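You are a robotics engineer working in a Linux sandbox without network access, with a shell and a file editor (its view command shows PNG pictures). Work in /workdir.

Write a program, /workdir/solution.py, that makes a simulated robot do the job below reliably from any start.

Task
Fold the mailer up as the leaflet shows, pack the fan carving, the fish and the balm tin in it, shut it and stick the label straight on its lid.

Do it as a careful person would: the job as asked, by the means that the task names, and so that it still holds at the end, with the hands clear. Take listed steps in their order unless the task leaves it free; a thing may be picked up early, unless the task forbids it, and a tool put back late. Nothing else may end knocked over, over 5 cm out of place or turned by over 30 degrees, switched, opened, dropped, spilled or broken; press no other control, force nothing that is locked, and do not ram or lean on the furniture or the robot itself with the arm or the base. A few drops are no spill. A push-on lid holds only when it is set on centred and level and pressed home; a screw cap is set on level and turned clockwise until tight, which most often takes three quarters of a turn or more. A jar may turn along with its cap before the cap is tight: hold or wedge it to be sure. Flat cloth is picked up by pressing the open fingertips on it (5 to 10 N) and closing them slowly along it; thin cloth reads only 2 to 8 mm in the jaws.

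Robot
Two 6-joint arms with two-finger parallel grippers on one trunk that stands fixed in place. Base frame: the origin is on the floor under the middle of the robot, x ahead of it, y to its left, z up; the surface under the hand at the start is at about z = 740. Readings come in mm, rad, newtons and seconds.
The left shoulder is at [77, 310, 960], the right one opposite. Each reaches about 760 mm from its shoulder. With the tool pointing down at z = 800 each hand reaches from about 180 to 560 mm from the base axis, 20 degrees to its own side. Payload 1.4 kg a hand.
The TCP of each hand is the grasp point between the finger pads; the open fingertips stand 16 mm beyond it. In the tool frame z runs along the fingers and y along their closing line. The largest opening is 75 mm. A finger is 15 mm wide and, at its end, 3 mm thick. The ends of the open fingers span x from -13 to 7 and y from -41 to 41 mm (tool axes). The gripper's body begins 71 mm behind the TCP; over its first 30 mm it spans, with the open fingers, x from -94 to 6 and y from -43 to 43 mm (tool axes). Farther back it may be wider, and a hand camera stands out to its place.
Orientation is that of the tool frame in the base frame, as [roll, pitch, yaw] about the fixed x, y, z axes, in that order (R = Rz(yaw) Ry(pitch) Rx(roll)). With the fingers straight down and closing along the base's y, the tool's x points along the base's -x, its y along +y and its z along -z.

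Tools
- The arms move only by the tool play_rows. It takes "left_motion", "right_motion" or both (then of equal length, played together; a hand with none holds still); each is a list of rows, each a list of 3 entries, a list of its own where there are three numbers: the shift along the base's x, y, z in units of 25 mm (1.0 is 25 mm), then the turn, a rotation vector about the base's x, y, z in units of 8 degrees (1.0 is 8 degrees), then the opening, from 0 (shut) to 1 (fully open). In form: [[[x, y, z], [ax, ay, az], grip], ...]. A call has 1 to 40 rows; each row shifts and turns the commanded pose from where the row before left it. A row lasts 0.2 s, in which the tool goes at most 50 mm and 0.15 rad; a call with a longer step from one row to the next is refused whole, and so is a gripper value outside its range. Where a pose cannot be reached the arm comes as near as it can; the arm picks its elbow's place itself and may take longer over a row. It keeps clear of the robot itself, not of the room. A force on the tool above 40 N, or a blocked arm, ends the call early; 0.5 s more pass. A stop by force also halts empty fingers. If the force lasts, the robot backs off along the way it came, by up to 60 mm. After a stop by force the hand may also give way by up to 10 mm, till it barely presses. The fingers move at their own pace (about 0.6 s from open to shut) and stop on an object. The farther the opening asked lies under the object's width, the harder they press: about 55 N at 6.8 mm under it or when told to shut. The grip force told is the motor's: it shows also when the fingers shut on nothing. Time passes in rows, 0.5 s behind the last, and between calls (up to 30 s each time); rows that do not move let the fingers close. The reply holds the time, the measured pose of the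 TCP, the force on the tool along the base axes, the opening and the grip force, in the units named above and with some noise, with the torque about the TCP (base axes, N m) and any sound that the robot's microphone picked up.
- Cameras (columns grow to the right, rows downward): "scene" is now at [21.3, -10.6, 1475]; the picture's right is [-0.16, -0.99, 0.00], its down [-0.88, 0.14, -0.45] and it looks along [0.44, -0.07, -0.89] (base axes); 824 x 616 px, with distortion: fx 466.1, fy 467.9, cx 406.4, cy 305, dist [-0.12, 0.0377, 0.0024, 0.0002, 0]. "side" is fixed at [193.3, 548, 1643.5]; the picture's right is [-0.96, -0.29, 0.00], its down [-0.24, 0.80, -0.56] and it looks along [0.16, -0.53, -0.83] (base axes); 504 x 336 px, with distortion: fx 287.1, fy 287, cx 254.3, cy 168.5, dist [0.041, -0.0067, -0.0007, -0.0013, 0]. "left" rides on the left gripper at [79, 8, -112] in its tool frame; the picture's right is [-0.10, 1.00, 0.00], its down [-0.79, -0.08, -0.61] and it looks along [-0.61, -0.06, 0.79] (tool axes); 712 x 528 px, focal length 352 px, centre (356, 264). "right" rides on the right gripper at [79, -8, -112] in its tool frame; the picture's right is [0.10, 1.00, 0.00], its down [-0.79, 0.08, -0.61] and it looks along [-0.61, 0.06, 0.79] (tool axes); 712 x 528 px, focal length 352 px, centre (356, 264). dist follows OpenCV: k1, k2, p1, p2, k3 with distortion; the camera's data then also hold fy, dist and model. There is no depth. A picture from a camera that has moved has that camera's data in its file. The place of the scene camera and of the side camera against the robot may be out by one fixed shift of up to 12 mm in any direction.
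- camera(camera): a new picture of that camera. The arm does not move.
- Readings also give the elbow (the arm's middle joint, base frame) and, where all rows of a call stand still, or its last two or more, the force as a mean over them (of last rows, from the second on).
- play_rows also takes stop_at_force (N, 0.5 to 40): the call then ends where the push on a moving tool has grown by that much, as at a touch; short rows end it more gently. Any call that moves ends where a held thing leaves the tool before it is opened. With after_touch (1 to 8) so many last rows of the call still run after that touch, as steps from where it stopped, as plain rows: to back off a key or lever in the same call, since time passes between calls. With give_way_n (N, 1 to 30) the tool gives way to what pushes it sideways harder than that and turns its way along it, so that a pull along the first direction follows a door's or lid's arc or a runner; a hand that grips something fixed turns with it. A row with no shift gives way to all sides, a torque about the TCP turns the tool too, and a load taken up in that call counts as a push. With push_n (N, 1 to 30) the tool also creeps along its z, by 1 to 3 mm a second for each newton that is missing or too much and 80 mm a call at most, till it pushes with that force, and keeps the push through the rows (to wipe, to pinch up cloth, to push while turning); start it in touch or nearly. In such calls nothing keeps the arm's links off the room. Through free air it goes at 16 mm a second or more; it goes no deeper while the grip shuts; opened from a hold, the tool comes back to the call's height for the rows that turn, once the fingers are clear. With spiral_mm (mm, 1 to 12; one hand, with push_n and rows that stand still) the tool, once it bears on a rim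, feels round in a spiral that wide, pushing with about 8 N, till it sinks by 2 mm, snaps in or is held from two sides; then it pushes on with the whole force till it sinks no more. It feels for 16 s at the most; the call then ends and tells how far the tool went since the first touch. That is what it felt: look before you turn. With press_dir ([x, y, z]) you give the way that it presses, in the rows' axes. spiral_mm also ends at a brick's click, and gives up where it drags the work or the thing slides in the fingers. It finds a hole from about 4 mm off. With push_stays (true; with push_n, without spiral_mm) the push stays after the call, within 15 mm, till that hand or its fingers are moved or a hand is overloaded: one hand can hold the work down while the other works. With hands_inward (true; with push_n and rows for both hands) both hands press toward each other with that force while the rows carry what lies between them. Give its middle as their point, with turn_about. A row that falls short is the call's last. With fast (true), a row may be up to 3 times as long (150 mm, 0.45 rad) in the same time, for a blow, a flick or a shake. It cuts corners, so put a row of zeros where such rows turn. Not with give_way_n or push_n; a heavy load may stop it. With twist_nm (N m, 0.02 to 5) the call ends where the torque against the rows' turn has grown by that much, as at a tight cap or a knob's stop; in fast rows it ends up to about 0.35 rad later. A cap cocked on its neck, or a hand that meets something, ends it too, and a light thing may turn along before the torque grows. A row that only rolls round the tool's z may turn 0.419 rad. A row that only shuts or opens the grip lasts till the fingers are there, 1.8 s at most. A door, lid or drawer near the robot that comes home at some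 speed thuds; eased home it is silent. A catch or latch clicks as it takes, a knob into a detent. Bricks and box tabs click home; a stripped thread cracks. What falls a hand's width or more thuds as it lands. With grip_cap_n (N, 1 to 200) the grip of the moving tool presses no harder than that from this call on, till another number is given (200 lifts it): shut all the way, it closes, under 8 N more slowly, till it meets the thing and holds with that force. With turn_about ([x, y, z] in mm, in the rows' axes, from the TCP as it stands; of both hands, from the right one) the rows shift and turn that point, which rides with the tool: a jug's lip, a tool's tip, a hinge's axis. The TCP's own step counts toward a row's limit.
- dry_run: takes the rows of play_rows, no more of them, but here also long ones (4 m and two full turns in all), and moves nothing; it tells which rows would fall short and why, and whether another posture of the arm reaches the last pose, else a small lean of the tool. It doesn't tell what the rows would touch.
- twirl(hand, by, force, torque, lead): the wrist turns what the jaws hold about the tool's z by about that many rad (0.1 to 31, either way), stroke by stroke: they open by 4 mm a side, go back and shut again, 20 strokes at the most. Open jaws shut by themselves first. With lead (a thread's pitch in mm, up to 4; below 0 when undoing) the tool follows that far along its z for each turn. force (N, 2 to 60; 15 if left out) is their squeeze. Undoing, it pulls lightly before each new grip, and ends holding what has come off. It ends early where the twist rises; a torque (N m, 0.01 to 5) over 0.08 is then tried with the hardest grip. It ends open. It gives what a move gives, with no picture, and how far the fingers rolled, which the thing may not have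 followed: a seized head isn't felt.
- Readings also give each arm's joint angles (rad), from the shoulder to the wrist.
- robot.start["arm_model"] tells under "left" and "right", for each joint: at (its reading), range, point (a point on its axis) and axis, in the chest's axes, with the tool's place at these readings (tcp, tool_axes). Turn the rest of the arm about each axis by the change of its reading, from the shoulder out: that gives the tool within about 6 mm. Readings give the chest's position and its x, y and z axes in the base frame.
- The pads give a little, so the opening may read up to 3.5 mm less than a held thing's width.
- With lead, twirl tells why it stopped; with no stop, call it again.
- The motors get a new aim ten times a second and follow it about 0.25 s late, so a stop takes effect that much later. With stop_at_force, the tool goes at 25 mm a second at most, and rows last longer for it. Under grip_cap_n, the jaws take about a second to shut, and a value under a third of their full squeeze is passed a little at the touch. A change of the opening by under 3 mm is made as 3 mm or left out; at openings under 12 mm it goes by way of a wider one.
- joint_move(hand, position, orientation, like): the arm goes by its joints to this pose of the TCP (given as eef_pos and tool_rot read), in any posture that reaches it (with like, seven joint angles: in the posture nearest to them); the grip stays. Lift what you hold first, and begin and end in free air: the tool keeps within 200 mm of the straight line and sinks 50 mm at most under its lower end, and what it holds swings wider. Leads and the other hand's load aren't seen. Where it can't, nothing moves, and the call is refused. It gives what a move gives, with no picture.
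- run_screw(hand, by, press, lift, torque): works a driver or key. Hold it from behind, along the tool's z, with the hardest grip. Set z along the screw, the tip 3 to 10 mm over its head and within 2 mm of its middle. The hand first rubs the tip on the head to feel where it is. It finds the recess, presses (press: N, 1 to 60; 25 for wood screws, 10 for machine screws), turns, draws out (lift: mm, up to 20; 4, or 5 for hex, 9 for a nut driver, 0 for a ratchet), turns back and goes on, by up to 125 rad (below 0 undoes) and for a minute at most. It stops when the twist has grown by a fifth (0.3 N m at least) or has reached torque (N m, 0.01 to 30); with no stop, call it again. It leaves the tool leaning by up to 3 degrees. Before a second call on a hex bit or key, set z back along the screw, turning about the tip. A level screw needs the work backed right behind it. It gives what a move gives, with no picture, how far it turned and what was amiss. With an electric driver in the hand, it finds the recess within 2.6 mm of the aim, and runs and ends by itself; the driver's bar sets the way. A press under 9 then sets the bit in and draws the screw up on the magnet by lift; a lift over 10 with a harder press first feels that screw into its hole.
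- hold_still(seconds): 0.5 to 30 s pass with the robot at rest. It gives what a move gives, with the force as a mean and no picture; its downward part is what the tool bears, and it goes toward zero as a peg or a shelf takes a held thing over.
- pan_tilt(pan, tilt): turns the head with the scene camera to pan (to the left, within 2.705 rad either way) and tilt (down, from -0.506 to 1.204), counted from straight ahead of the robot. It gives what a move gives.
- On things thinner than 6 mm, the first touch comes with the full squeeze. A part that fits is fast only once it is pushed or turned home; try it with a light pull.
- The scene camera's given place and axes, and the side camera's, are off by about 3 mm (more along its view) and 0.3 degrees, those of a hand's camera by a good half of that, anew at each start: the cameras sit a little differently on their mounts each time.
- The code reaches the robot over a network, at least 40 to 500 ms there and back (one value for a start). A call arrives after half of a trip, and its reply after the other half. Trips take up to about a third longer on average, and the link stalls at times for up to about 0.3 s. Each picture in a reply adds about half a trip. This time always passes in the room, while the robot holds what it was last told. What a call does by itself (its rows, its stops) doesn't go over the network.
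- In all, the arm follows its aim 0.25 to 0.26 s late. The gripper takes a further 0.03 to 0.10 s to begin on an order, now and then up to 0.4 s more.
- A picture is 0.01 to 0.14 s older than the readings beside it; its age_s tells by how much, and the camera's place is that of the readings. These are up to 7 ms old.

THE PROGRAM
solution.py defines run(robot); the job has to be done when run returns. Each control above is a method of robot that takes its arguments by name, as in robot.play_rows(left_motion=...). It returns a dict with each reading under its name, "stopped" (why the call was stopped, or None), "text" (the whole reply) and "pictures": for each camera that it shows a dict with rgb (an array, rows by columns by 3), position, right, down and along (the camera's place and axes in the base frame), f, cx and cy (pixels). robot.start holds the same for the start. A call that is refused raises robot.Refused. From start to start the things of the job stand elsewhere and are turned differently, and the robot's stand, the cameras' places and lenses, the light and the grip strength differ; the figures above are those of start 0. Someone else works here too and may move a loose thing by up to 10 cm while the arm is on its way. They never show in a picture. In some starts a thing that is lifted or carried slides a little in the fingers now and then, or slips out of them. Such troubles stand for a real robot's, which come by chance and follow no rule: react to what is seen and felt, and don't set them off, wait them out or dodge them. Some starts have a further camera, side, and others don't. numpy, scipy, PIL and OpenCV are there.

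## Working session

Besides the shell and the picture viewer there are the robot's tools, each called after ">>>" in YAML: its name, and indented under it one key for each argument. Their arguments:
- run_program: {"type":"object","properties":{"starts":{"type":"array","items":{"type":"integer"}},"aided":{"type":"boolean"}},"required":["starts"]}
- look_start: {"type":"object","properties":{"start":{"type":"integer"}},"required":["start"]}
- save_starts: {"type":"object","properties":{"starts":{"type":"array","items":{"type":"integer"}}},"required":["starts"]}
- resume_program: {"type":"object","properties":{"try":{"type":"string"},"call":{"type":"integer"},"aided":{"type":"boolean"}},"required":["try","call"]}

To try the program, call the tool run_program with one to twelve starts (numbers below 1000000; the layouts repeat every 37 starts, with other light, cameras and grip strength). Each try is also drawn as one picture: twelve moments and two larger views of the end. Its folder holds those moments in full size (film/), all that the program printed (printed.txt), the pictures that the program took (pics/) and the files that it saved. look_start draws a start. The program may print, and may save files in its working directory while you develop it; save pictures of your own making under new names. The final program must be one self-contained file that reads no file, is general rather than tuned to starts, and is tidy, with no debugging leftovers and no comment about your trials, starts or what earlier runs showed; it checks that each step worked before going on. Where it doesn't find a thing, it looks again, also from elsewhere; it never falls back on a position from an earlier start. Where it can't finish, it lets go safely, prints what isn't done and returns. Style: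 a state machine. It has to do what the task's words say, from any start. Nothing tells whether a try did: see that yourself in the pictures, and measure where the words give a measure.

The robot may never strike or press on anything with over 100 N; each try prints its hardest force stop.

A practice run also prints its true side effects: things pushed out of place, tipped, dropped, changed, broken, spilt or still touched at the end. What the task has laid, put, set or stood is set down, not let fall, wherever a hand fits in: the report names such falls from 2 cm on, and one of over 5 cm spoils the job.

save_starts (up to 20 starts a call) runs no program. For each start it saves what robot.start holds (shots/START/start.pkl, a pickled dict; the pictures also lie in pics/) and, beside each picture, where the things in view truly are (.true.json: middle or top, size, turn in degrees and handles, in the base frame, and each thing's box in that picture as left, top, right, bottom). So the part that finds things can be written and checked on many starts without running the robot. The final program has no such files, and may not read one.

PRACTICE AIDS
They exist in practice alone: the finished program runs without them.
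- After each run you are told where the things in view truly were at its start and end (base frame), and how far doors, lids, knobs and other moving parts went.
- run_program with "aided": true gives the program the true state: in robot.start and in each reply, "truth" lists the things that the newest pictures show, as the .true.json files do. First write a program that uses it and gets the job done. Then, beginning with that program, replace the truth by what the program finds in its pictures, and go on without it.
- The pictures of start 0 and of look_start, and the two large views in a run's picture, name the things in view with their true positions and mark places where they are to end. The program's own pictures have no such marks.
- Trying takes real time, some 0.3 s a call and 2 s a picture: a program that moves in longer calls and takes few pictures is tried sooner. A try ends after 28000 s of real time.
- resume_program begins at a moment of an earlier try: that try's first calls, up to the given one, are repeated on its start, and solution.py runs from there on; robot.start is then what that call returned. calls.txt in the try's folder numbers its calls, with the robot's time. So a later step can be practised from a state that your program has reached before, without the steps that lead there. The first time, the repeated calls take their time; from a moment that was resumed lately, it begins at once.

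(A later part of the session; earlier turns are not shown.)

```bash
cd /workdir; cat src/f_moves.py src/g_lid.py src/g_pack.py
```

```text
# ---------------------------------------------------------------- moves by touch

NO_PUSH = (0, 0, 0)


def press_down(hand, force, against=(0, 0), height=CARD):
    """Set the fingertips on what lies under them and leave them pressing."""
    hand.sweep([dict(z=height + 9), dict(z=height - 1, speed=4), dict(push=(0, 0, 3 - force)),
                dict(push=(*against, 3 - force))])


def touch_down(hand, height=0.0, reach=9, force=-np.inf):
    """Lower the working point till it stays behind its command and feels a force; give the height at which it rests."""
    hand.sweep([dict(z=height + 14), dict(z=height + 7, speed=4)])
    lag = hand.miss()[2]
    for depth in np.arange(1, reach, 1.3):
        hand.go(z=height - lag - depth, speed=3)
        if hand.miss()[2] > lag + 1.2 and hand.force[2] > force:
            return hand.where()[2]
    raise Failed('nothing was felt under the fingers')


def pinch(hand, what, thinnest=1.0, thickest=4.5, **change):
    hand.go(gap=0, **change)
    if not thinnest < hand.gap < thickest:
        hand.go(settle=3)
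    if not thinnest < hand.gap < thickest:
        raise Failed(f'the {what} is not between the fingers')


def let_go(hand):
    """Set down what a hand carries, open its fingers and draw them out of whatever they are at."""
    hand.take_stance()
    while hand.laden and hand.gap > 10 and hand.miss()[2] < 4:
        hand.go(z=hand.stance['z'] - 6, gap=0)
    hand.laden = False
    hand.sweep([dict(gap=0 if hand.has_label else min(hand.gap + 16, WIDEST))], settle=3, grip_cap_n=200)
    ways = [dict(z=max(hand.stance['z'] + 70, 150)), dict(w=min(hand.stance['w'] + 140, 450))]
    for way in ways[::-1] if abs(hand.axes[1, 2]) > 0.85 else ways:
        with suppress(Failed):
            hand.go(speed=12, **way)


# ---------------------------------------------------------------- moves for the flat blank

HALF_DEPTH, WALL = 61.5, 73.0
EAR_HINGE, EAR = 95.0, 57.5
SIDE_HINGE, SIDE_EDGE, ROLL_HINGE, TAB = 98.2, 250.0, 175.0, 3.0


def drag(hands, box, goal):
    """Slide the flat blank to a goal under the fingertips of both hands."""
    for hand in hands:
        hand.fly(box, u=0, w=135, z=45, gap=30)
        touch_down(hand, CARD)
        hand.go(push=(0, 0, -5))
        spot = hand.mirror * [0, 135, 0]
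        way = (goal.world(spot) - box.world(spot)) @ goal.axes * hand.mirror
        hand.stance['push'] = way * 6 / max(np.linalg.norm(way), 8) - [0, 0, 5]
    for share in 0.1, 0.4, 0.7, 1, 1, 1, 1:
        for hand in hands:
            lack = np.r_[np.clip(0.35 * hand.miss()[:2], -2, 2), np.clip(0.5 * (15 - hand.force[2]), -4, 3)]
            hand.stance['push'] = hand.stance['push'] - lack
        hands[0].carry(box.toward(goal, share), both=True)
    for hand in hands:
        u, w, _ = hand.where()
        hand.go(u=u, w=w, push=(0, 0, -4))
    for hand in hands:
        hand.sweep([dict(push=NO_PUSH), dict(z=10), dict(z=60)])


def on_arc(key, hinge, angle, radius, height=CARD / 2, force=0.0, lead=0.0, **rest):
    """The stance on a flap that is folded up by an angle, pushing toward its hinge and leading round it."""
    away, up = np.sign(hinge) * np.array([key == 'u', key == 'w', 0]), np.array([0, 0, 1])
    push = -(force * cos(angle) + lead * sin(angle)) * away + (lead * cos(angle) - force * sin(angle)) * up
    return {key: hinge + np.sign(hinge) * radius * cos(angle), 'z': height + radius * sin(angle), 'push': push, **rest}


def feel_edge(hand, edge):
    """Slide a fingertip along the table till it stops at a flap's edge; give that edge and the table's height."""
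    hand.go(w=edge + 7, z=20, push=NO_PUSH)
    table = touch_down(hand)
    hand.go(w=edge, z=hand.stance['z'] - 0.8, push=(0, -14, 0), speed=1)
    while hand.where()[2] < table + 0.8 and hand.stance['z'] < table + 4:
        hand.go(z=hand.stance['z'] + 0.9, settle=1)
    return np.clip(hand.where()[1], edge - 5, edge + 4), table


def lift_by_edge(hand, hinge, edge, angle, force=16, dip=0):
    """Raise a flat flap by the friction of a fingertip against its edge, and let it spring back.

    Up to the angle dip the hand turns with the flap, so that its other finger keeps the hinge down.
    """
    edge, table = feel_edge(hand, edge)
    hand.sweep([dict(w=edge, push=(0, -force, 0))]
               + [on_arc('w', hinge, a, edge - hinge, table + 1.5, force + min(a / 4, 2), speed=1 if a < 8 else 3 + a / 6,
                         roll=hand.stance['roll'] - min(a, np.interp(a, (25, 60), (dip, 0))))
                  for a in np.r_[5, 8, np.linspace(13, angle, 9)]])
    hand.go(speed=8, **on_arc('w', hinge, angle - 6, edge - hinge + 12, table))
    return table


def start_side(hand, box, force, pitch):
    """Bend a side's inner wall up so far that a finger gets under it."""
    hand.fly(box, u=-30, w=SIDE_EDGE, z=70, roll=4, pitch=pitch, gap=73, finger=OUTER)
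    hand.go(u=next((u for u in range(-44, 0, 8) if hand.reaches(u=u - 4, z=-12)), 0), z=45)
    lift_by_edge(hand, ROLL_HINGE, SIDE_EDGE + TAB * (hand.stance['u'] < -10), 85, force, dip=9)
    hand.sweep([dict(u=-20, w=205, z=120), dict(w=330)])


def crease_ear(hand, box, u, angle):
    """Fold an ear, from the angle that it has, so far over its flat wall that it springs back to upright."""
    hand.fly(box, u=u, w=160, z=80, roll=4, pitch=-14 * (u < 0), gap=60, finger=OUTER)
    table = lift_by_edge(hand, EAR_HINGE, EAR_HINGE + EAR, 68) if angle < 20 else 1
    hand.sweep([dict(w=160, z=50, roll=15, gap=30), dict(w=158, z=table + 4, roll=18)]
               + [dict(w=w, z=z, roll=22, speed=8)
                  for w, z in ((140, table + 6), (128, 16), (112, 29), (95, 41), (82, 42))], settle=1)
    for force in 4, 8, 12:
        if hand.miss()[1] > 9:
            hand.go(push=(0, -force, 0), settle=2)
    if hand.miss()[1] < 13:
        hand.sweep([on_arc('w', EAR_HINGE, a, 41, roll=25, gap=20) for a in (122, 140, 158, 172)], speed=10,
                   settle=20 if hand.name == 'left' else 8)
    hand.sweep([on_arc('w', EAR_HINGE, a, 44) for a in (130, 100, 75)] + [dict(z=90, w=130, roll=10)], speed=16)


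# ---------------------------------------------------------------- moves for the walls

def on_back_ear(wall, pitch, up=37, out=30, floor=0):
    """The stance on a back ear, so far up its wall and out from it; wall and floor slope by these angles."""
    height = 2 * HALF_DEPTH * sin(floor) + up * sin(wall) + out * cos(wall)
    return dict(u=HALF_DEPTH * (2 * cos(floor) - 1) + up * cos(wall) - out * sin(wall),
                z=height + CARD / 2 - FINGERTIP_HALF_WIDTH * abs(sin(pitch)), pitch=pitch)


def grip_back_ear(hand, box, wall, pitch):
    hand.fly(box, w=EAR_HINGE + 3, gap=40, **on_back_ear(wall, pitch, up=60 + wall / 3, out=90))
    hand.sweep([dict(speed=16, **on_back_ear(wall, pitch)), dict(w=EAR_HINGE)])
    pinch(hand, 'back ear')


def turn_back_wall(hand, start, end):
    """Take the back wall, by its gripped ear, from one pair of wall and floor slopes to another."""
    lean = hand.stance['pitch'] - start[0]
    hand.sweep([on_back_ear(wall, wall + lean, floor=floor) for wall, floor in np.linspace(start, end, 12)], settle=1)
    if hand.gap < 0.8:
        raise Failed('the back ear has slipped from the fingers')


def leave_back_ear(hand):
    hand.go(gap=35)
    hand.sweep([on_back_ear(40, 0, up=70, out=75), dict(u=0, w=170, z=150, pitch=10)])


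def tip_box(hand):
    """Tip the box by its back ear over its front wall, which the other hand holds down, and so crease that wall."""
    press_down(hand.other, 12)
    turn_back_wall(hand, (41, 1), (88, 68))
    turn_back_wall(hand, (88, 68), (58, 30))
    hand.other.sweep([dict(push=NO_PUSH), dict(z=55)])
    turn_back_wall(hand, (58, 30), (41, 1))


def raise_front_wall(hand, rest):
    """Take the front wall's raised edge on a pad, push the wall upright and pinch it."""
    depth = min(WALL * sin(rest) - 13, 25)

    def by_edge(angle):
        return on_arc('u', -HALF_DEPTH, angle, WALL, CARD / 2 - depth + np.interp(angle, (28, 60), (0, 4)),
                      3 * cos(angle), (angle - rest) / 15, gap=np.interp(angle, (40, 85), (74, 20)))

    hand.sweep([dict(u=-138, gap=74, finger=INNER, speed=25), dict(z=22, speed=14)]
               + [by_edge(angle) for angle in np.linspace(rest, 90, 9)], speed=8)
    hand.go(z=40, roll=-1, pitch=28, gap=16, push=(3.5, 0, -1), speed=8)
    pinch(hand, 'front wall', 1, 6, u=-HALF_DEPTH + 2, finger=MIDDLE, push=NO_PUSH, settle=2)


def pin_front_ear(hand, heading):
    """Lower the fingers that hold the back ear over the front ear. Tells whether that went in between them.

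    Fingers that land on the ear are levered up as they lean further, well before they meet the front wall.
    """
    hand.sweep([dict(heading=heading, w=EAR_HINGE + 30 * sin(heading), **on_back_ear(70, 32))]
               + [on_back_ear(wall, wall - 42) for wall in (80, 90)] + [dict(push=(-3, 0, -10))], speed=12, settle=1)
    lags, force = [hand.miss()], hand.force[2]
    for pitch in 52, 55, 57, 59, 61, 63:
        hand.go(settle=1, **on_back_ear(90, pitch))
        rises = hand.miss() - lags
        if pitch < 58 and max(rises[:, 0] + rises[:, 2]) > 2.5:
            return False
        if rises[0, 2] + (hand.force[2] - force) / 4 > 3 or max(rises[:, 2]) > 2.5:
            break
        lags.append(hand.miss())
    return pitch > 56


def release_back_wall(hand):
    """Let the upright back wall down to where it rests, and open the fingers round its ear."""
    hand.sweep([dict(push=NO_PUSH, **on_back_ear(wall, wall - 33)) for wall in (88, 75, 62, 50, 38)], speed=12)
    hand.go(gap=20, settle=2)
    hand.go(heading=0, w=EAR_HINGE, **on_back_ear(37, -1))


def on_inner_wall(outer, bend, radius=45, off=3, **rest):
    """The stance on a side's inner wall when the outer wall slopes and the inner is bent by these angles."""
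    slopes = np.array([outer, outer + bend / 2, outer + bend, outer + bend - 90])
    lengths = np.array([WALL, 6.9, radius, off])
    return dict(w=SIDE_HINGE + lengths @ cos(slopes), z=CARD / 2 + lengths @ sin(slopes), **rest)


def lift_side(hand, box, outer, bend):
    """Pinch a side's bent inner wall and draw the outer wall half up by it. Tells whether the pinch took."""
    edge = on_inner_wall(outer, bend, 75, 0)['w']
    hand.fly(box, u=-15, w=edge + 32, z=115, roll=35, pitch=12, gap=70, finger=OUTER)
    hand.sweep([dict(w=max(edge + beyond, 206), z=z) for beyond, z in ((32, 75), (16, 31), (0, 17), (-17, 14))]
               + [on_inner_wall(outer, 55 - outer, off=1)], speed=14)
    hand.go(gap=0, settle=1)
    pinched = hand.gap > 1
    if pinched:
        hand.sweep([on_inner_wall(outer, 90 - roll - outer, off=0, finger=MIDDLE, roll=roll, pitch=12 + outer / 5)
                    for outer, roll in np.linspace((10, 29), (80, -12), 8)], speed=16, settle=3)
    hand.go(gap=40, finger=MIDDLE)
    hand.sweep([dict(w=hand.stance['w'] + 20, z=170), dict(w=235, z=150, roll=30)])
    return pinched


def astride_side(outer, bend):
    """The stance with the inner fingertip on a side's inner wall and the outer one behind its outer wall."""
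    stance = on_inner_wall(outer, bend, np.interp(bend, (30, 62, 100), (22, 40, 50)), finger=INNER)
    beside = np.interp(bend, (62, 100, 125, 155), (3, 10, 10, 3))
    out = SIDE_HINGE + 58 * cos(outer) + beside * sin(outer) - stance['w']
    down = stance['z'] - 58 * sin(outer) + beside * cos(outer)
    roll = np.clip(np.degrees(np.arctan2(down, out)), 3, 50)
    pitch = np.interp(outer, (50, 88), (15, np.interp(bend, (62, 100), (32, 42))))
    gap = np.clip(min(out / cos(roll), (stance['z'] - 16) / sin(roll)), 30, 74)
    return dict(stance, u=np.interp(pitch, (15, 32), (-5, 5)), roll=roll, pitch=pitch, gap=gap)


def roll_side(hand, box, outer, bend):
    """Lead a half raised side over the ears and take it between the fingers."""
    first, over = astride_side(outer, bend), (88, np.clip(bend, 62, 85))
    slope = 75 - first['roll']
    before = dict(first, w=first['w'] + 65 * cos(slope), z=first['z'] + 65 * sin(slope))
    hand.fly(box, **dict(before, z=155))
    hand.sweep([dict(before, speed=20)] + [astride_side(*pair) for pair in np.linspace((outer, bend), over, 7)],
               speed=12)
    hand.sweep([astride_side(*pair) for pair in np.linspace(over, (89, 155), 9)], speed=10)


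def squeeze_side(hand):
    """Shut the fingers on a straddled side. Tells whether both its walls are between them."""
    for _ in range(4):
        hand.go(w=EAR_HINGE, z=25, gap=0, settle=3)
        if hand.gap < 9.8:
            break
        hand.go(gap=hand.gap + 4)
    return 6.5 < hand.gap < 15


def press_side(hand):
    """Press a squeezed side's tabs home with the palm, while the fingers only guide its walls."""
    hand.clicks, force = 0, 24
    hand.sweep([dict(gap=0)], settle=2, grip_cap_n=2)
    for _ in range(3):
        if hand.squeeze > 12:
            hand.go(gap=hand.gap + 5, settle=1)
            hand.sweep([dict(gap=0)], settle=8, grip_cap_n=4)
    hand.sweep([dict(z=18, push=(0, 0, -share * force)) for share in (0, 0.2, 0.4, 0.6, 0.8, 0.9, 1)], settle=4)
    for _ in range(18):
        full = np.linalg.norm(hand.force) > 32.5 or force > 50
        force += 0 if full else 3
        hand.go(push=(0, 0, -force), settle=8 if full else 4)
        if full and hand.clicks:
            break
    hand.sweep([dict(push=(0, 0, -12)), dict(push=NO_PUSH)])
    hand.sweep([dict(gap=28), dict(z=27, speed=3)], settle=2, grip_cap_n=200)


def lock_side(hand):
    """Shut a straddled side and leave it. Tells whether it could be pressed."""
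    hand.sweep([dict(finger=MIDDLE, u=u, w=101 - gap / 2, gap=gap, roll=0, z=25) for u, gap in ((15, 28), (21, 22))],
               speed=10)
    squeezed = any(squeeze_side(hand) for _ in range(3))
    if squeezed:
        press_side(hand)
    hand.go(w=EAR_HINGE - 1, gap=26 if squeezed else 60, settle=2)
    hand.sweep([dict(z=40), dict(u=5, z=110, pitch=30), dict(u=-35, pitch=18), dict(u=-50, w=190, z=125)], speed=16)
    return squeezed


def hold_side(hand, box):
    """Take a locked side between the fingers, not so hard that its tabs are wedged out."""
    hand.fly(box, u=-25, w=EAR_HINGE, z=115, pitch=18, gap=34)
    hand.sweep([dict(z=42)], speed=16, grip_cap_n=22)
    pinch(hand, 'side of the box', 7, 12, settle=3)


def leave_side(hand):
    hand.go(gap=26, push=NO_PUSH, settle=2)
    hand.sweep([dict(z=105, u=-35), dict(z=125, u=-50, w=190)], grip_cap_n=200)


# ---------------------------------------------------------------- moves for the lid

LID, WING_HINGE = 119.8, 87.3
RIM = WALL + CARD / 2


def hold_lid(hand, box):
    """Pinch the upright lid across the hinge of a flat wing."""
    hand.fly(box, u=20, w=210, z=165, heading=90, pitch=70, gap=50)
    hand.sweep([dict(u=HALF_DEPTH + 2, w=175), dict(w=70, z=150)], speed=20)
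    pinch(hand, 'lid')


def fold_wing(hand, box):
    """Sweep a wing round with one finger till it lies on the upright lid, and squeeze the two."""
    def on_wing(angle):
        radius, force = np.interp(angle, (90, 140), (47, 37)), np.interp(angle, (0, 50, 110, 165), (0, 3, 3, 0))
        u = HALF_DEPTH - radius * sin(angle) + np.interp(angle, (0, 90), (8, 1.5)) * cos(angle)
        behind = HALF_DEPTH + np.interp(angle, (0, 90, 140), (14, 12, 3))
        return dict(u=u, w=WING_HINGE + radius * cos(angle) + 1.5 * sin(angle), gap=behind - u,
                    push=(-force * cos(angle), -force * sin(angle), 0))

    hand.fly(box, u=0, w=210, z=150, heading=90, pitch=72, finger=INNER, gap=6)
    hand.sweep([dict(u=HALF_DEPTH + 25, w=175, z=130), dict(w=on_wing(0)['w'])])
    hand.sweep([on_wing(angle) for angle in (0, 25, 50, 70, 90, 110, 130, 150, 165)], speed=8)
    pinch(hand, 'folded wing', 4, 11, u=HALF_DEPTH - 0.5, finger=MIDDLE, settle=3)


def leave_wing(hand):
    hand.sweep([dict(u=HALF_DEPTH - 18, gap=50, push=NO_PUSH), dict(u=HALF_DEPTH - 28, w=85, gap=74), dict(w=130),
                dict(w=190, z=170)], speed=14)


def on_lid(lid, radius):
    """The place (u, z) on the lid's outer face, so far from its hinge, when it is shut by an angle."""
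    return np.array([HALF_DEPTH - radius * sin(lid) + CARD / 2 * cos(lid),
                     RIM + radius * cos(lid) + CARD / 2 * sin(lid)])


def on_tuck(lid, tuck, radius):
    """The place (u, z) on the tuck flap's outer face, so far from its hinge."""
    return on_lid(lid, LID) - on_lid(lid, 0) + on_lid(lid + tuck, radius)


def at(place, **rest):
    return dict(u=place[0], z=place[1], **rest)


def start_tuck(hand, box):
    """Pinch the upright tuck flap and bend it forward, so that it stays leaning."""
    hand.fly(box, u=40, w=170, z=280, heading=90, pitch=50, gap=50)
    hand.sweep([dict(u=HALF_DEPTH + 2, w=110, z=280), dict(w=15, z=RIM + LID + 38, pitch=42)], speed=20)
    pinch(hand, 'tuck flap')
    hand.sweep([at(on_tuck(0, angle, 40), roll=-angle, push=(0, 0, -4)) for angle in range(0, 71, 10)], settle=3)
    hand.sweep([at(on_tuck(0, angle, 40), roll=-angle, push=NO_PUSH) for angle in (60, 50, 38)])
    hand.go(gap=30)
    hand.go(speed=14, **at(on_tuck(0, 32, 88)))


def behind_tuck(lid, tuck, radius=50):
    """The stance with the inner fingertip on the tuck flap and the outer one clear of the lid."""
    u, z = on_tuck(lid, tuck, radius)
    return dict(u=u, z=z, finger=INNER, roll=-lid * tuck / 220,
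                gap=np.clip(HALF_DEPTH - (z - RIM) * sin(lid) / cos(lid) + 22 - u, 12, 74))


def fold_tuck(hand, box, lid, tuck, w, force):
    """Come down behind the leaning tuck flap and sweep it round to an angle."""
    hand.fly(box, u=30, w=170, z=280, heading=90, pitch=45, gap=12, finger=INNER)
    hand.sweep([dict(behind_tuck(lid, 5, 88), w=w + 15, pitch=42), dict(behind_tuck(lid, 15), w=w, speed=14)])
    for angles in np.array_split(np.linspace(25, tuck, 11), 4):
        hand.sweep([dict(behind_tuck(lid, angle), push=(-force * cos(angle), 0, -force * sin(angle)))
                    for angle in angles], speed=10)
        if hand.miss()[2] > 12:
            raise Failed('the tuck flap does not fold')
        force += max(hand.miss()[0] - 2, 0) / 2


def leave_tuck(hand):
    hand.sweep([dict(behind_tuck(0, angle, 52), push=NO_PUSH) for angle in (110, 90, 65)]
               + [dict(z=260, w=60, gap=30), dict(w=190, z=240, pitch=60)], speed=14)


def astride_lid(lid):
    """The stance with the outer fingertip on the lid and the inner one holding the tuck flap in."""
    front = on_tuck(lid, 114, 48)
    du, dz = on_lid(lid, LID - np.interp(lid, (0, 35), (20, 40))) - front
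    return at(front, finger=INNER, gap=np.hypot(du, dz), roll=-np.degrees(np.arctan2(dz, du)),
              push=(0, 0, np.interp(lid, (15, 42), (-8, -4))))


def lower_lid(hand, lid):
    """Bring the lid down with its tuck flap held in, till the flap is behind the front wall."""
    for angles in np.array_split(np.linspace(lid, 58, 6), 3):
        hand.sweep([astride_lid(angle) for angle in angles], speed=8)
    for angle, gap, roll in (62, 54, -15), (70, 66, 0):
        hand.go(speed=8, **at(on_lid(angle, LID - 40), finger=OUTER, gap=gap, roll=roll))


def press_lid(hand):
    hand.sweep([at(on_lid(angle, LID - 40), gap=70, roll=5, push=(0, 0, -4)) for angle in (80, 90)], speed=6, settle=1)
    hand.sweep([dict(push=(0, 0, -force)) for force in (8, 12, 16, 20)], settle=4)
    hand.sweep([dict(push=NO_PUSH), dict(z=130, speed=10), dict(w=150)])


# ---------------------------------------------------------------- moves for the goods

# Each thing's width, where along its length and under which heading it is taken, and the stance for laying it down.
GOODS = {'fan carving': (54, 2, 68, dict(u=7, w=-34.5, heading=0, pitch=32, roll=7)),
         'fish': (34, -7, 90, dict(u=7, w=16, heading=0, pitch=31, roll=0)),
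         'balm tin': (49, 0, 90, dict(u=1, w=51.5, heading=90, pitch=8, roll=-6))}


def hover(hand, name, spot):
    width, _, heading, place = GOODS[name]
    hand.fly(spot, **dict(place, u=-10, w=25, z=80, heading=heading, gap=min(width + 26, 74)))


def straddle(hand, spot, hold):
    """Bring the pads, which lie behind the leaning fingertips, over the place where a thing is to be held."""
    heading = hand.stance['heading']
    hand.refer(spot)
    hand.go(u=0, w=hold - hand.stance['pitch'] / 3, z=BOARD + 32, heading=heading, settle=2)


def pick(hand, name):
    """Take the thing under the fingers across its width, and lift it clear of the others."""
    width, _, _, place = GOODS[name]
    lag = hand.miss()[2]
    ground = touch_down(hand, BOARD + 4, 24, force=4) - abs(place['roll']) / 4
    hand.sweep([dict(z=ground + 1.5 - max(lag, 0)), dict(gap=0)], settle=4, grip_cap_n=25)
    hand.laden = True
    hand.go(z=ground + 45, speed=10)
    if abs(hand.gap - width) > 7:
        raise Failed(f'the {name} is not between the fingers')


def lay(hand, name, box, hold):
    """Carry the held thing round the wing and over the wall, and ease it down and up to its neighbour."""
    width, _, _, place = GOODS[name]
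    hand.refer(box)
    beside = max(hand.stance['w'], 255)
    hand.sweep([dict(w=beside), dict(place, u=-6, w=beside, z=60), dict(w=165, z=RIM + 24), dict(w=place['w'] + 8)])
    hand.go(u=place['u'] - hold)
    hand.sweep([dict(z=34, speed=16), dict(z=28, speed=3)])
    lag = hand.miss()[2]
    for z in np.arange(24, -12, -2.5):
        hand.go(z=z, w=place['w'] + np.interp(z, (13, 16), (0, 8)), speed=4)
        if hand.miss()[2] > lag + 2.5:
            break
    if hand.gap < width - 12:
        raise Failed(f'the {name} has slipped from the fingers')
    hand.laden = False
    hand.sweep([dict(gap=hand.gap + 7)], settle=2, grip_cap_n=200)
    hand.sweep([dict(z=30, speed=8), dict(z=RIM + 25), dict(u=-8), dict(w=250)])


# ---------------------------------------------------------------- moves for the label

LID_TOP = RIM + CARD / 2
LABEL_PLACE = 0, -20, 0


def take_label(hand, label):
    """Raise the label's free end on the lower finger, pinch it and peel it off its feeder."""
    hand.refer(label)
    hand.go(u=-66, w=0, z=61, finger=INNER, gap=32, heading=90, roll=-62, speed=12, settle=2)
    hand.go(u=-33, speed=6, settle=1)
    du, _, dz = np.clip(-hand.miss(), -4, 4)
    hand.frame = label.moved(du, 0, 0).sloped(dz / 2, 0)
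    hand.sweep([dict(u=-32.5), dict(u=-31.5, z=75, gap=24), dict(u=-28, z=81, gap=14)], speed=4, settle=1)
    hand.has_label = True
    hand.go(u=-24, z=87, finger=MIDDLE, gap=0, settle=4)
    hand.sweep([dict(u=-25, z=95), dict(u=-23, z=110), dict(u=-19, z=135), dict(z=170, speed=12)], speed=5)


def lay_label(hand, spot):
    """Bring the label's far end down on the lid, then its held end."""
    hand.refer(spot)
    hand.sweep([dict(u=-15, w=0, z=127, heading=90, speed=12), dict(u=-24, z=110), dict(u=-29, z=95),
                dict(u=-31, z=84)], speed=6)


def free_label(hand):
    """Open the fingers and draw the lower one out from under the label."""
    hand.has_label = False
    hand.go(finger=INNER, gap=14, settle=3)
    hand.sweep([dict(u=-46, z=84, roll=-55), dict(u=-64, z=86), dict(u=-70, z=130, speed=16)], speed=3)
    hand.go(u=-30, w=120, z=160)


def reach_label(hand, spot):
    hand.fly(spot, u=20, w=80, z=150, heading=90, pitch=30, gap=8)
    hand.go(w=0, z=100)
    press_down(hand, 14, height=LID_TOP)


def rub_label(hand):
    """Press the label on at its ends, its corners and its middle."""
    for w, gap in (0, 66), (-18, 70), (18, 70), (0, 24):
        hand.sweep([dict(push=NO_PUSH), dict(z=96), dict(u=0, w=w, gap=gap)])
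        press_down(hand, 12, height=LID_TOP)
    hand.sweep([dict(push=NO_PUSH), dict(z=96), dict(w=100, z=150)])
```

```bash
cd /workdir; cat src/c_flat.py src/d_box.py src/e_sight.py
```

```text
# ---------------------------------------------------------------- the flat blank

OUTLINE = [(322, 0), (322, 63), (319.3, 73), (312, 80.3), (302, 83), (255, 83), (255, 88),
           (247.3, 88), (225, 150.8), (187.5, 150.8), (165, 135), (149, 118), (140.3, 103),
           (137, 88.5), (133, 95), (129.5, 129.5), (116, 152.5), (63, 152.5), (63, 173), (59, 173),
           (56.5, 250), (-56.5, 250), (-59, 173), (-63, 173), (-63, 152.5), (-116, 152.5),
           (-129.5, 129.5), (-132, 96), (-134.5, 96), (-134.5, 12)]
CREASES = [((61.5, 0), (61.5, 92)), ((-61.5, 0), (-61.5, 92)), ((134.6, 0), (134.6, 84)),
           ((254.4, 0), (254.4, 80)), ((-15, 98.2), (15, 98.2)), ((68, 95), (128, 95)),
           ((-68, 95), (-128, 95)), ((142, 87.3), (244, 87.3))]


def blank_marks(spacing=12):
    """Points on the blank's outline and creases, their normals, and which are creases."""
    marks = []
    for crease, lines in enumerate((zip(OUTLINE, OUTLINE[1:]), CREASES)):
        for start, end in np.array(list(lines), float):
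            along = unit(end - start)
            count = int(np.linalg.norm(end - start) / spacing + 0.3)
            for index in range(count):
                u, v = start + (end - start) * (index + 0.5) / count
                if not (v > 249 and 16 < abs(u) < 49):
                    marks += [(u, v * side, CARD, along[1], -along[0] * side, 0, crease)
                              for side in (1, -1)]
    marks = np.array(marks)
    return marks[:, :3], marks[:, 3:6], marks[:, 6] > 0


MARKS, NORMALS, IS_CREASE = blank_marks()


def search_blank(view, near, reach, swing, cell=2.0, blur=1.2):
    """The frame, within reach and swing of another, where the blank's outline fits best."""
    rim, span = int(350 / cell), int(reach / cell)
    plan = cv2.GaussianBlur(view.plan(view.shade, near, (rim + span) * cell, cell, CARD), (0, 0), blur)
    slope = np.nan_to_num(np.stack(np.gradient(plan)))
    slope /= np.hypot(*slope) + 0.02
    best = -np.inf, None
    for yaw in np.arange(-swing, swing + 0.1, 1.0):
        axes = turn([0, 0, yaw])
        cells = np.rint(MARKS[~IS_CREASE] @ axes.T / cell).astype(int) + rim
        score = np.zeros((2 * span + 1,) * 2, np.float32)
        for (row, column, _), (du, dv, _) in zip(cells, (NORMALS[~IS_CREASE] @ axes.T).tolist()):
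            patch = slope[:, row:row + 2 * span + 1, column:column + 2 * span + 1]
            score += du * patch[0] + dv * patch[1]
        if score.max() > best[0]:
            row, column = np.unravel_index(score.argmax(), score.shape)
            best = score.max(), near.moved((row - span) * cell, (column - span) * cell, yaw)
    return best[1]


def match_marks(view, frame, reach):
    """Marks of the blank found within reach: their places, their pixels, their normals there."""
    points, normals = frame.world(MARKS), NORMALS @ frame.axes.T
    alongs = np.cross([0, 0, 1], normals)
    sight = view.place - points
    rim_seen = np.maximum((sight * normals).sum(1) / sight[:, 2] * CARD, 0)
    window, across = np.arange(-6, 6.1, 0.5), np.arange(-reach - 6, reach + 6.1, 0.5)
    strips = (points[:, None, None] + across[:, None, None] * normals[:, None, None]
              + np.linspace(-5, 5, 9)[:, None] * alongs[:, None, None])
    profiles = view.read(view.shade, strips).mean(2)
    pixels = view.project(points)
    crossing = unit(view.project(points + alongs) - pixels)[:, ::-1] * [1, -1]
    scale = np.abs(((view.project(points + normals) - pixels) * crossing).sum(1))
    usable = np.isfinite(profiles).all(1) & (sight @ view.axes[:, 2] < -20) & (scale > 0.33)
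    found, shifts = [], []
    for index in np.flatnonzero(usable):
        blur = 1.27 / scale[index]
        if IS_CREASE[index]:
            model = -0.12 * np.exp(-window**2 / (8 + blur**2))
        else:
            model = 0.5 * erf((window - rim_seen[index]) / blur) - 0.4 * erf(window / blur)
        model -= model.mean()
        cuts = np.lib.stride_tricks.sliding_window_view(profiles[index], len(window))
        cuts = cuts - cuts.mean(1, keepdims=True)
        fit = cuts @ unit(model) / np.sqrt((cuts**2).sum(1) + 0.1 * model @ model)
        top = fit.argmax()
        if fit[top] > 0.55 and 0 < top < len(fit) - 1:
            before, peak, after = fit[top - 1:top + 2]
            found.append(index)
            shifts.append((top + 0.5 * (before - after) / (before - 2 * peak + after)) / 2 - reach)
    seen = points[found] + normals[found] * np.array(shifts)[:, None]
    return points[found], view.project(seen), crossing[found]


def mark_errors(view, matches):
    points, pixels, crossing = matches
    return ((view.project(points) - pixels) * crossing).sum(1)


def settle_view(view, frame, reaches, looseness):
    """Move a view's camera until it sees the blank at the frame; give the marks that agree."""
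    place, axes, change = view.place, view.axes, np.zeros(6)

    def errors(change, matches):
        shift, spin = np.split(change * looseness, 2)
        view.place = frame.origin + shift + turn([0, 0, spin[2]]) @ (place - frame.origin)
        view.axes = turn(spin) @ axes
        return np.r_[mark_errors(view, matches), change * 0.5]

    for reach in reaches:
        matches = match_marks(view, frame, reach)
        for loss, scale in ('soft_l1', 0.5), ('cauchy', reach / 6):
            change = least_squares(errors, change, loss=loss, f_scale=scale, args=(matches,)).x
        agree = np.abs(errors(change, matches)[:-6]) < 1
    return [part[agree] for part in matches]


def carry_view(view, seen, true):
    """Move a view's camera along the table so that what it saw at one frame lies at another."""
    view.place, view.axes = true.world(seen.local(view.place)), true.axes @ seen.axes.T @ view.axes


def see_fingertips(view):
    """How far, in tool axes, the shut fingertips lie beside the place that the camera's data give them."""
    place, axes = view.mount
    corner = (FINGERTIP + [FINGERTIP_HALF_WIDTH, 0, 0] - place) @ axes
    expected = (view.lens @ corner / corner[2])[:2]
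    column, row = np.rint(expected).astype(int) - 20
    patch = view.rgb[row:row + 45, column:column + 41, :2].mean(2)
    dark = patch < (np.median(patch[:10]) + np.median(patch[-3:, 17:24])) / 2
    top = len(dark) - np.argmax(dark[::-1].sum(1) < 6)
    seen = column + np.nonzero(dark[top:top + 4])[1].mean(), row + top
    return axes[:, :2] @ (seen - expected) * corner[2] / view.lens[0, 0]


def hide_shut_fingers(view, side):
    outline = np.array([(354, 203), (375, 245), (455, 345), (460, 385), (522, 385), (522, 528),
                        (150, 528), (150, 398), (240, 398), (255, 325), (335, 245)])
    outline = (outline - (356, 264)) * (-side, 1) * view.lens[0, 0] / 352 + view.lens[:2, 2]
    mask = cv2.fillPoly(np.zeros(view.shade.shape, np.uint8), [outline.astype(np.int32)], 1)
    view.shade[cv2.dilate(mask, np.ones((17, 17))) > 0] = np.nan


def fit_arm(hand, sightings):
    """Set the arm's joint offsets and base shift so that its camera's sightings agree."""
    chain = hand.chain

    def errors(values):
        chain.offsets, chain.shift = values[:6], values[6:]
        misses = [values / [3, 3, 3, 5, 5, 6, 15, 15, 10]]
        for view, place, axes in sightings:
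            hand.place_view(view)
            ahead = [0, 0, 170]
            misses += [view.place + view.axes @ ahead - place - axes @ ahead,
                       3 * turn_of(view.axes @ axes.T)]
        return np.concatenate(misses)

    result = least_squares(errors, np.r_[chain.offsets, chain.shift], loss='soft_l1')
    return np.linalg.norm(errors(result.x)[9:].reshape(-1, 6), axis=1)



# ---------------------------------------------------------------- the mailer with its folds

def make_panels():
    """Each panel's parent, the way from its hinge to its free edge, the hinge's distance, its outline."""
    def both(half):
        return half + [(u, -v) for u, v in half[::-1]]

    panels = {
        'floor': (None, (1, 0), 0, both([(-61.5, 98.2), (61.5, 98.2)])),
        'front': ('floor', (-1, 0), 61.5, both([(-61.5, 95), (-134.5, 95)])),
        'back': ('floor', (1, 0), 61.5, both([(61.5, 95), (134.6, 95)])),
        'lid': ('back', (1, 0), 134.6, both([(134.6, 87.3), (254.4, 87.3)])),
        'tuck': ('lid', (1, 0), 254.4, both([(254.4, 83), (302, 83), (316, 77), (322, 63)]))}
    ear = [(64.5, 95), (64.5, 152.5), (116, 152.5), (129.5, 129.5), (132, 95)]
    wing = [(137, 87.3), (140.3, 103), (149, 118), (165, 135), (187.5, 150.8), (225, 150.8), (247.3, 87.3)]
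    for hand, side in ('left ', 1), ('right ', -1):
        for name, parent, outline in (
                ('front ear', 'front', [(-u, v) for u, v in ear]), ('back ear', 'back', ear), ('wing', 'lid', wing),
                ('outer', 'floor', [(-63, 98.2), (-63, 171.3), (63, 171.3), (63, 98.2)]),
                ('top', hand + 'outer', [(-59, 171.3), (-59, 178.2), (59, 178.2), (59, 171.3)]),
                ('inner', hand + 'top', [(-59, 178.2), (-56.5, 250), (56.5, 250), (59, 178.2)])):
            panels[hand + name] = parent, (0, side), outline[0][1], [(u, v * side) for u, v in outline]
    return panels


PANELS = make_panels()


def fold(frame, angles):
    """Each panel's axes and origin when the mailer lies at a frame, folded by these angles."""
    poses = {None: (frame.axes, frame.origin + [0, 0, CARD / 2])}
    for name, (parent, (du, dv), distance, _) in PANELS.items():
        axes, origin = poses[parent]
        hinge, bent = np.array([du, dv, 0]) * distance, axes @ turn(np.array([dv, -du, 0]) * angles.get(name, 0))
        poses[name] = bent, origin + (axes - bent) @ hinge
    return poses


def make_edges(spacing=8):
    """Points on the mailer's edges and hinges, their steps along them and their panels; each panel's borders."""
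    points, steps, owners, borders = [], [], [], []
    for index, (name, (_, _, _, outline)) in enumerate(PANELS.items()):
        corners = np.array(outline, float)
        ways = np.roll(corners, -1, 0) - corners
        for corner, way in zip(corners, ways):
            count = int(np.linalg.norm(way) / spacing + 0.5)
            for point in corner + way * (np.arange(count)[:, None] + 0.5) / count:
                if all(parent != name or point @ out < hinge - 0.5 for parent, out, hinge, _ in PANELS.values()):
                    points.append([*point, 0])
                    steps.append([*way / count, 0])
                    owners.append(index)
        outward = unit(ways[:, ::-1] * [1, -1])
        outward *= np.sign(((corners - corners.mean(0)) * outward).sum(1))[:, None]
        borders.append(np.resize(np.c_[outward, (corners * outward).sum(1)], (8, 3)))
    return np.array(points), np.array(steps), np.array(owners), np.array(borders).transpose(0, 2, 1)


EDGE_POINTS, EDGE_STEPS, EDGE_PANELS, BORDERS = make_edges()
WAYS = 12


def visible_edges(frame, angles, eye):
    """The edge points, with their steps, that the mailer does not hide from an eye. A NaN angle drops a flap."""
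    axes, origins = map(np.array, zip(*list(fold(frame, angles).values())[1:]))
    points = np.einsum('nij,nj->ni', axes[EDGE_PANELS], EDGE_POINTS) + origins[EDGE_PANELS]
    steps = np.einsum('nij,nj->ni', axes[EDGE_PANELS], EDGE_STEPS)
    local, rays = (points - origins[:, None]) @ axes, unit(eye - points) @ axes
    reach = -local[..., 2] / (rays[..., 2] + 1e-9)
    crossing = local[..., :2] + rays[..., :2] * reach[..., None]
    shown = ~((crossing @ BORDERS[:, :2] < BORDERS[:, 2:]).all(2) & (reach > 2)).any(0)
    shown &= np.isfinite(points[:, 0])
    return points[shown], steps[shown]


def warmth(rgb):
    """How much redder than blue colours are; card and wood are warm, the arms are not."""
    logs = np.log(rgb.astype(np.float32) + 4)
    return logs[..., 0] - logs[..., 2]


class Edges:
    """For each pixel of a view and each direction: how much speaks for an edge or a crease of the card there."""

    def __init__(self, view, frame, shrink=1):
        self.view, self.frame, self.shrink = view, frame, shrink
        rgb = cv2.resize(view.rgb.astype(np.float32), None, None, 1 / shrink, 1 / shrink, cv2.INTER_AREA)
        shade = shade_of(rgb)
        card_warmth, card_shade = [np.nanpercentile(view.plan(image, frame.moved(60, 0, 0), 170, 8, 0), 65)
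                                   for image in (warmth(view.rgb), view.shade)]
        warm = cv2.GaussianBlur(warmth(rgb), (0, 0), 1) > card_warmth - 0.3
        gripper = cv2.erode(np.float32(~warm & (shade < card_shade)), np.ones((2, 2)))
        warm = cv2.dilate(np.float32(warm), np.ones((5, 5))) * (1 - cv2.dilate(gripper, np.ones((8, 8)), anchor=(3, 3)))
        rows, columns = np.mgrid[-6:7, -6:7]
        energies = []
        for angle in np.arange(WAYS) * 180 / WAYS:
            along, across = columns * cos(angle) + rows * sin(angle), rows * cos(angle) - columns * sin(angle)
            bell = np.exp(-across**2 / 2 - along**2 / 14)
            step, line = across * bell, (np.average(across**2, weights=bell) - across**2) * bell
            energies.append(sum(cv2.filter2D(shade, -1, 2 * kernel / np.abs(kernel).sum())**2
                                for kernel in (step, line)))
        floor = 0.025**2 + 0.6 * np.mean(energies, 0)
        self.maps = np.concatenate([
            (np.minimum(energy / (floor + 1.6 * cv2.GaussianBlur(energy, (0, 0), 2.5)), 1) - 0.25) * warm
            for energy in energies])
        self.size = np.array(shade.shape[::-1])

    def pixels(self, points):
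        return (self.view.project(points) + 0.5) / self.shrink - 0.5

    def sample(self, angles):
        """The visible edge points, their directions in the picture and their weights."""
        points, steps = visible_edges(self.frame, angles, self.view.place)
        pixels = self.pixels(points)
        strides = self.pixels(points + steps) - pixels
        lengths, directions = np.linalg.norm(strides, axis=1), unit(strides)
        one, other = cKDTree(pixels).query_pairs(5, output_type='ndarray').T
        apart = pixels[one] - pixels[other]
        along = (apart * directions[one]).sum(1)
        overlap = (np.exp((along**2 - (apart**2).sum(1)) / 4) * (1 - np.abs(along) / 5)
                   * (directions[one] * directions[other]).sum(1)**8)
        lengths = np.minimum(lengths / 5, 1)
        crowd = lengths + sum(np.bincount(a, overlap * lengths[b], len(points)) for a, b in ((one, other), (other, one)))
        ways = np.rint(np.arctan2(strides[:, 1], strides[:, 0]) / np.pi * WAYS) % WAYS
        return points, ways, lengths / np.maximum(crowd, 1)

    def support(self, pixels, ways):
        """The evidence at pixels, given as one row for each edge point."""
        inside = ((pixels > 1) & (pixels < self.size - 2)).all(2)
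        rows = pixels[..., 1] + (ways * self.size[1])[:, None].astype(np.float32)
        return inside * cv2.remap(self.maps, pixels[..., 0], rows, cv2.INTER_LINEAR)

    def score(self, angles):
        points, ways, weights = self.sample(angles)
        return weights @ self.support(self.pixels(points)[:, None].astype(np.float32), ways)[:, 0]

    def search(self, angles, reach, cell, swing):
        """Move the frame to the best fit within reach and swing; give the share of the edges that agree."""
        frame, best = self.frame, -np.inf
        points, ways, weights = self.sample(angles)
        shifts = np.arange(-reach, reach + cell / 2, cell)
        shifts = np.stack(np.meshgrid(shifts, shifts, [1]), -1).reshape(-1, 3).astype(np.float32)
        for yaw in np.linspace(-swing, swing, 2 * int(swing / cell * 2.5) + 1):
            turned = frame.moved(0, 0, yaw).world(frame.local(points))
            pixels = self.pixels(turned)
            slopes = [self.pixels(turned + axis) - pixels for axis in frame.axes.T[:2]]
            support = self.support(shifts @ np.stack([*slopes, pixels], 1).astype(np.float32), ways)
            scores = weights @ support
            top = scores.argmax()
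            if scores[top] > best:
                best, seen = scores[top], weights @ (support[:, top] != 0)
                self.frame = frame.moved(*shifts[top, :2].tolist(), yaw)
        return best / (seen + 20)

    def refine(self, angles):
        """Fit the frame closely, letting the walls stand a little off their angles; give the share that agrees."""
        eased = dict(angles)
        for step in 1.5, 1, 0.5:
            for name in angles:
                if angles[name] > 10 and not name.endswith(('ear', 'top')):
                    eased.update(fit_hinges([self], eased, {name: eased[name] + step * np.arange(-4, 5)}))
            share = self.search(eased, 4 * step, 0.5 * step, step)
        return share

    def find(self, angles):
        """How well the mailer is seen near the frame, or else farther off, and where."""
        finds = []
        for reach, cell, swing, enough in (18, 1.5, 5, 0.4), (3, 1.5, 1, 0.31), (120, 3, 33, 0):
            edges = copy(self)
            edges.search(angles, reach, cell, swing)
            finds.append((edges.refine(angles), edges.frame))
            if any(share > enough for share, _ in finds):
                break
        return max(finds, key=lambda find: find[0])

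    def locate(self, angles):
        share, frame = self.find(angles)
        if share < 0.2:
            raise Failed('the mailer is not in sight')
        self.frame = frame


def fit_hinges(sights, angles, choices, reluctance=0.5):
    """The angles of some hinges, out of the choices for each, that agree best with the sights."""
    def merit(trial):
        change = sum(abs(angle - angles[name]) for name, angle in trial.items())
        return sum(edges.score({**angles, **trial}) for edges in sights) - min(change / 10, reluctance)

    return max((dict(zip(choices, values)) for values in product(*choices.values())), key=merit)


# ---------------------------------------------------------------- the goods and the label

BOARD, FEEDER = 9.0, 75.0
# Each thing's tint against that of the table, the height of its outline, and that outline.
LOOKS = {
    'fan carving': ((0.11, -0.13, -0.95), 15, [(-27, 0), (-10, 48), (4, 43), (16, 31), (24, 16), (27, 0),
                                               (24, -16), (16, -31), (4, -43), (-10, -48)]),
    'fish': ((0.39, 0.2, -0.3), 9, [(0, -46), (11, -36), (17, -15), (13, 5), (6, 21), (14, 40), (14, 46),
                                    (-14, 46), (-14, 40), (-6, 21), (-13, 5), (-17, -15), (-11, -36)]),
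    'balm tin': ((-0.58, -0.05, -0.85), 16, [(22 * cos(angle), 22 * sin(angle)) for angle in range(0, 360, 15)]),
    'label': ((-0.15, -0.25, 0.3), 0, [(-45, -30), (-45, 30), (45, 30), (45, -30)])}


def tints(view, near):
    """Redness, yellowness and shade of each pixel, against those of the table round a frame."""
    logs = np.log(cv2.GaussianBlur(view.rgb.astype(np.float32), (0, 0), 0.7) + 4)
    image = np.dstack([logs[..., :2] - logs[..., 1:], logs[..., :2].mean(2)])
    table = view.plan(image, Frame(near.x, near.y), 200, 5, 0).reshape(-1, 3)
    table = table[table[:, :2].sum(1) > np.nanpercentile(table[:, :2].sum(1), 80) - 0.2]
    return image - np.median(table[table[:, 2] >= np.median(table[:, 2])], 0)


def match_thing(view, name, near, ground, reach, swing):
    """How well a thing on a ground is seen within reach and swing of a frame, and its frame."""
    tint, height, outline = LOOKS[name]
    swing = 0 if name == 'balm tin' else swing
    likeness = 1 / (1 + (((tints(view, near) - tint) / (0.14, 0.13, 0.55))**2).sum(2)**2).astype(np.float32)
    for cell, step in (2, 5), (0.5, 0.5):
        rim, span = int(68 / cell), int(reach / cell)
        plan = np.nan_to_num(view.plan(likeness, near, (rim + span) * cell, cell, ground + height), nan=0.3)
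        finds = []
        for yaw in np.arange(-swing, swing + 0.1, step):
            corners = (np.array(outline) @ turn([0, 0, yaw])[:2, :2].T / cell + rim)[:, ::-1]
            shape = cv2.fillPoly(np.zeros((2 * rim + 1,) * 2, np.float32), [np.int32(corners * 16)], 1, shift=4)
            kernel = np.subtract(*[cv2.GaussianBlur(shape, (0, 0), blur / cell) for blur in (1.5, 5)])
            _, score, _, (column, row) = cv2.minMaxLoc(cv2.matchTemplate(plan, kernel, cv2.TM_CCORR))
            finds.append((score / kernel.clip(0).sum(), (row - span) * cell, (column - span) * cell, yaw))
        score, *change = max(finds)
        near, reach, swing = near.moved(*change), 4, min(swing, 5)
    return score, near


def see_thing(view, name, near, ground, reach, swing):
    """The frame of a thing, or None where it is not seen."""
    score, frame = match_thing(view, name, near, ground, reach, swing)
    return frame if score > (0.45 if name == 'label' else 0.22) else None


def see_label_closely(view, near):
    """The label's frame in a hand's picture, raised by as much as its size there shows the hand to hang too low."""
    rise = max(np.arange(-9, 17, 1.5), key=lambda rise: match_thing(view, 'label', near, FEEDER + rise, 40, 10)[0])
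    label = see_thing(view, 'label', near, FEEDER + rise, 40, 10)
    return label and label.sloped(rise, 0)
```

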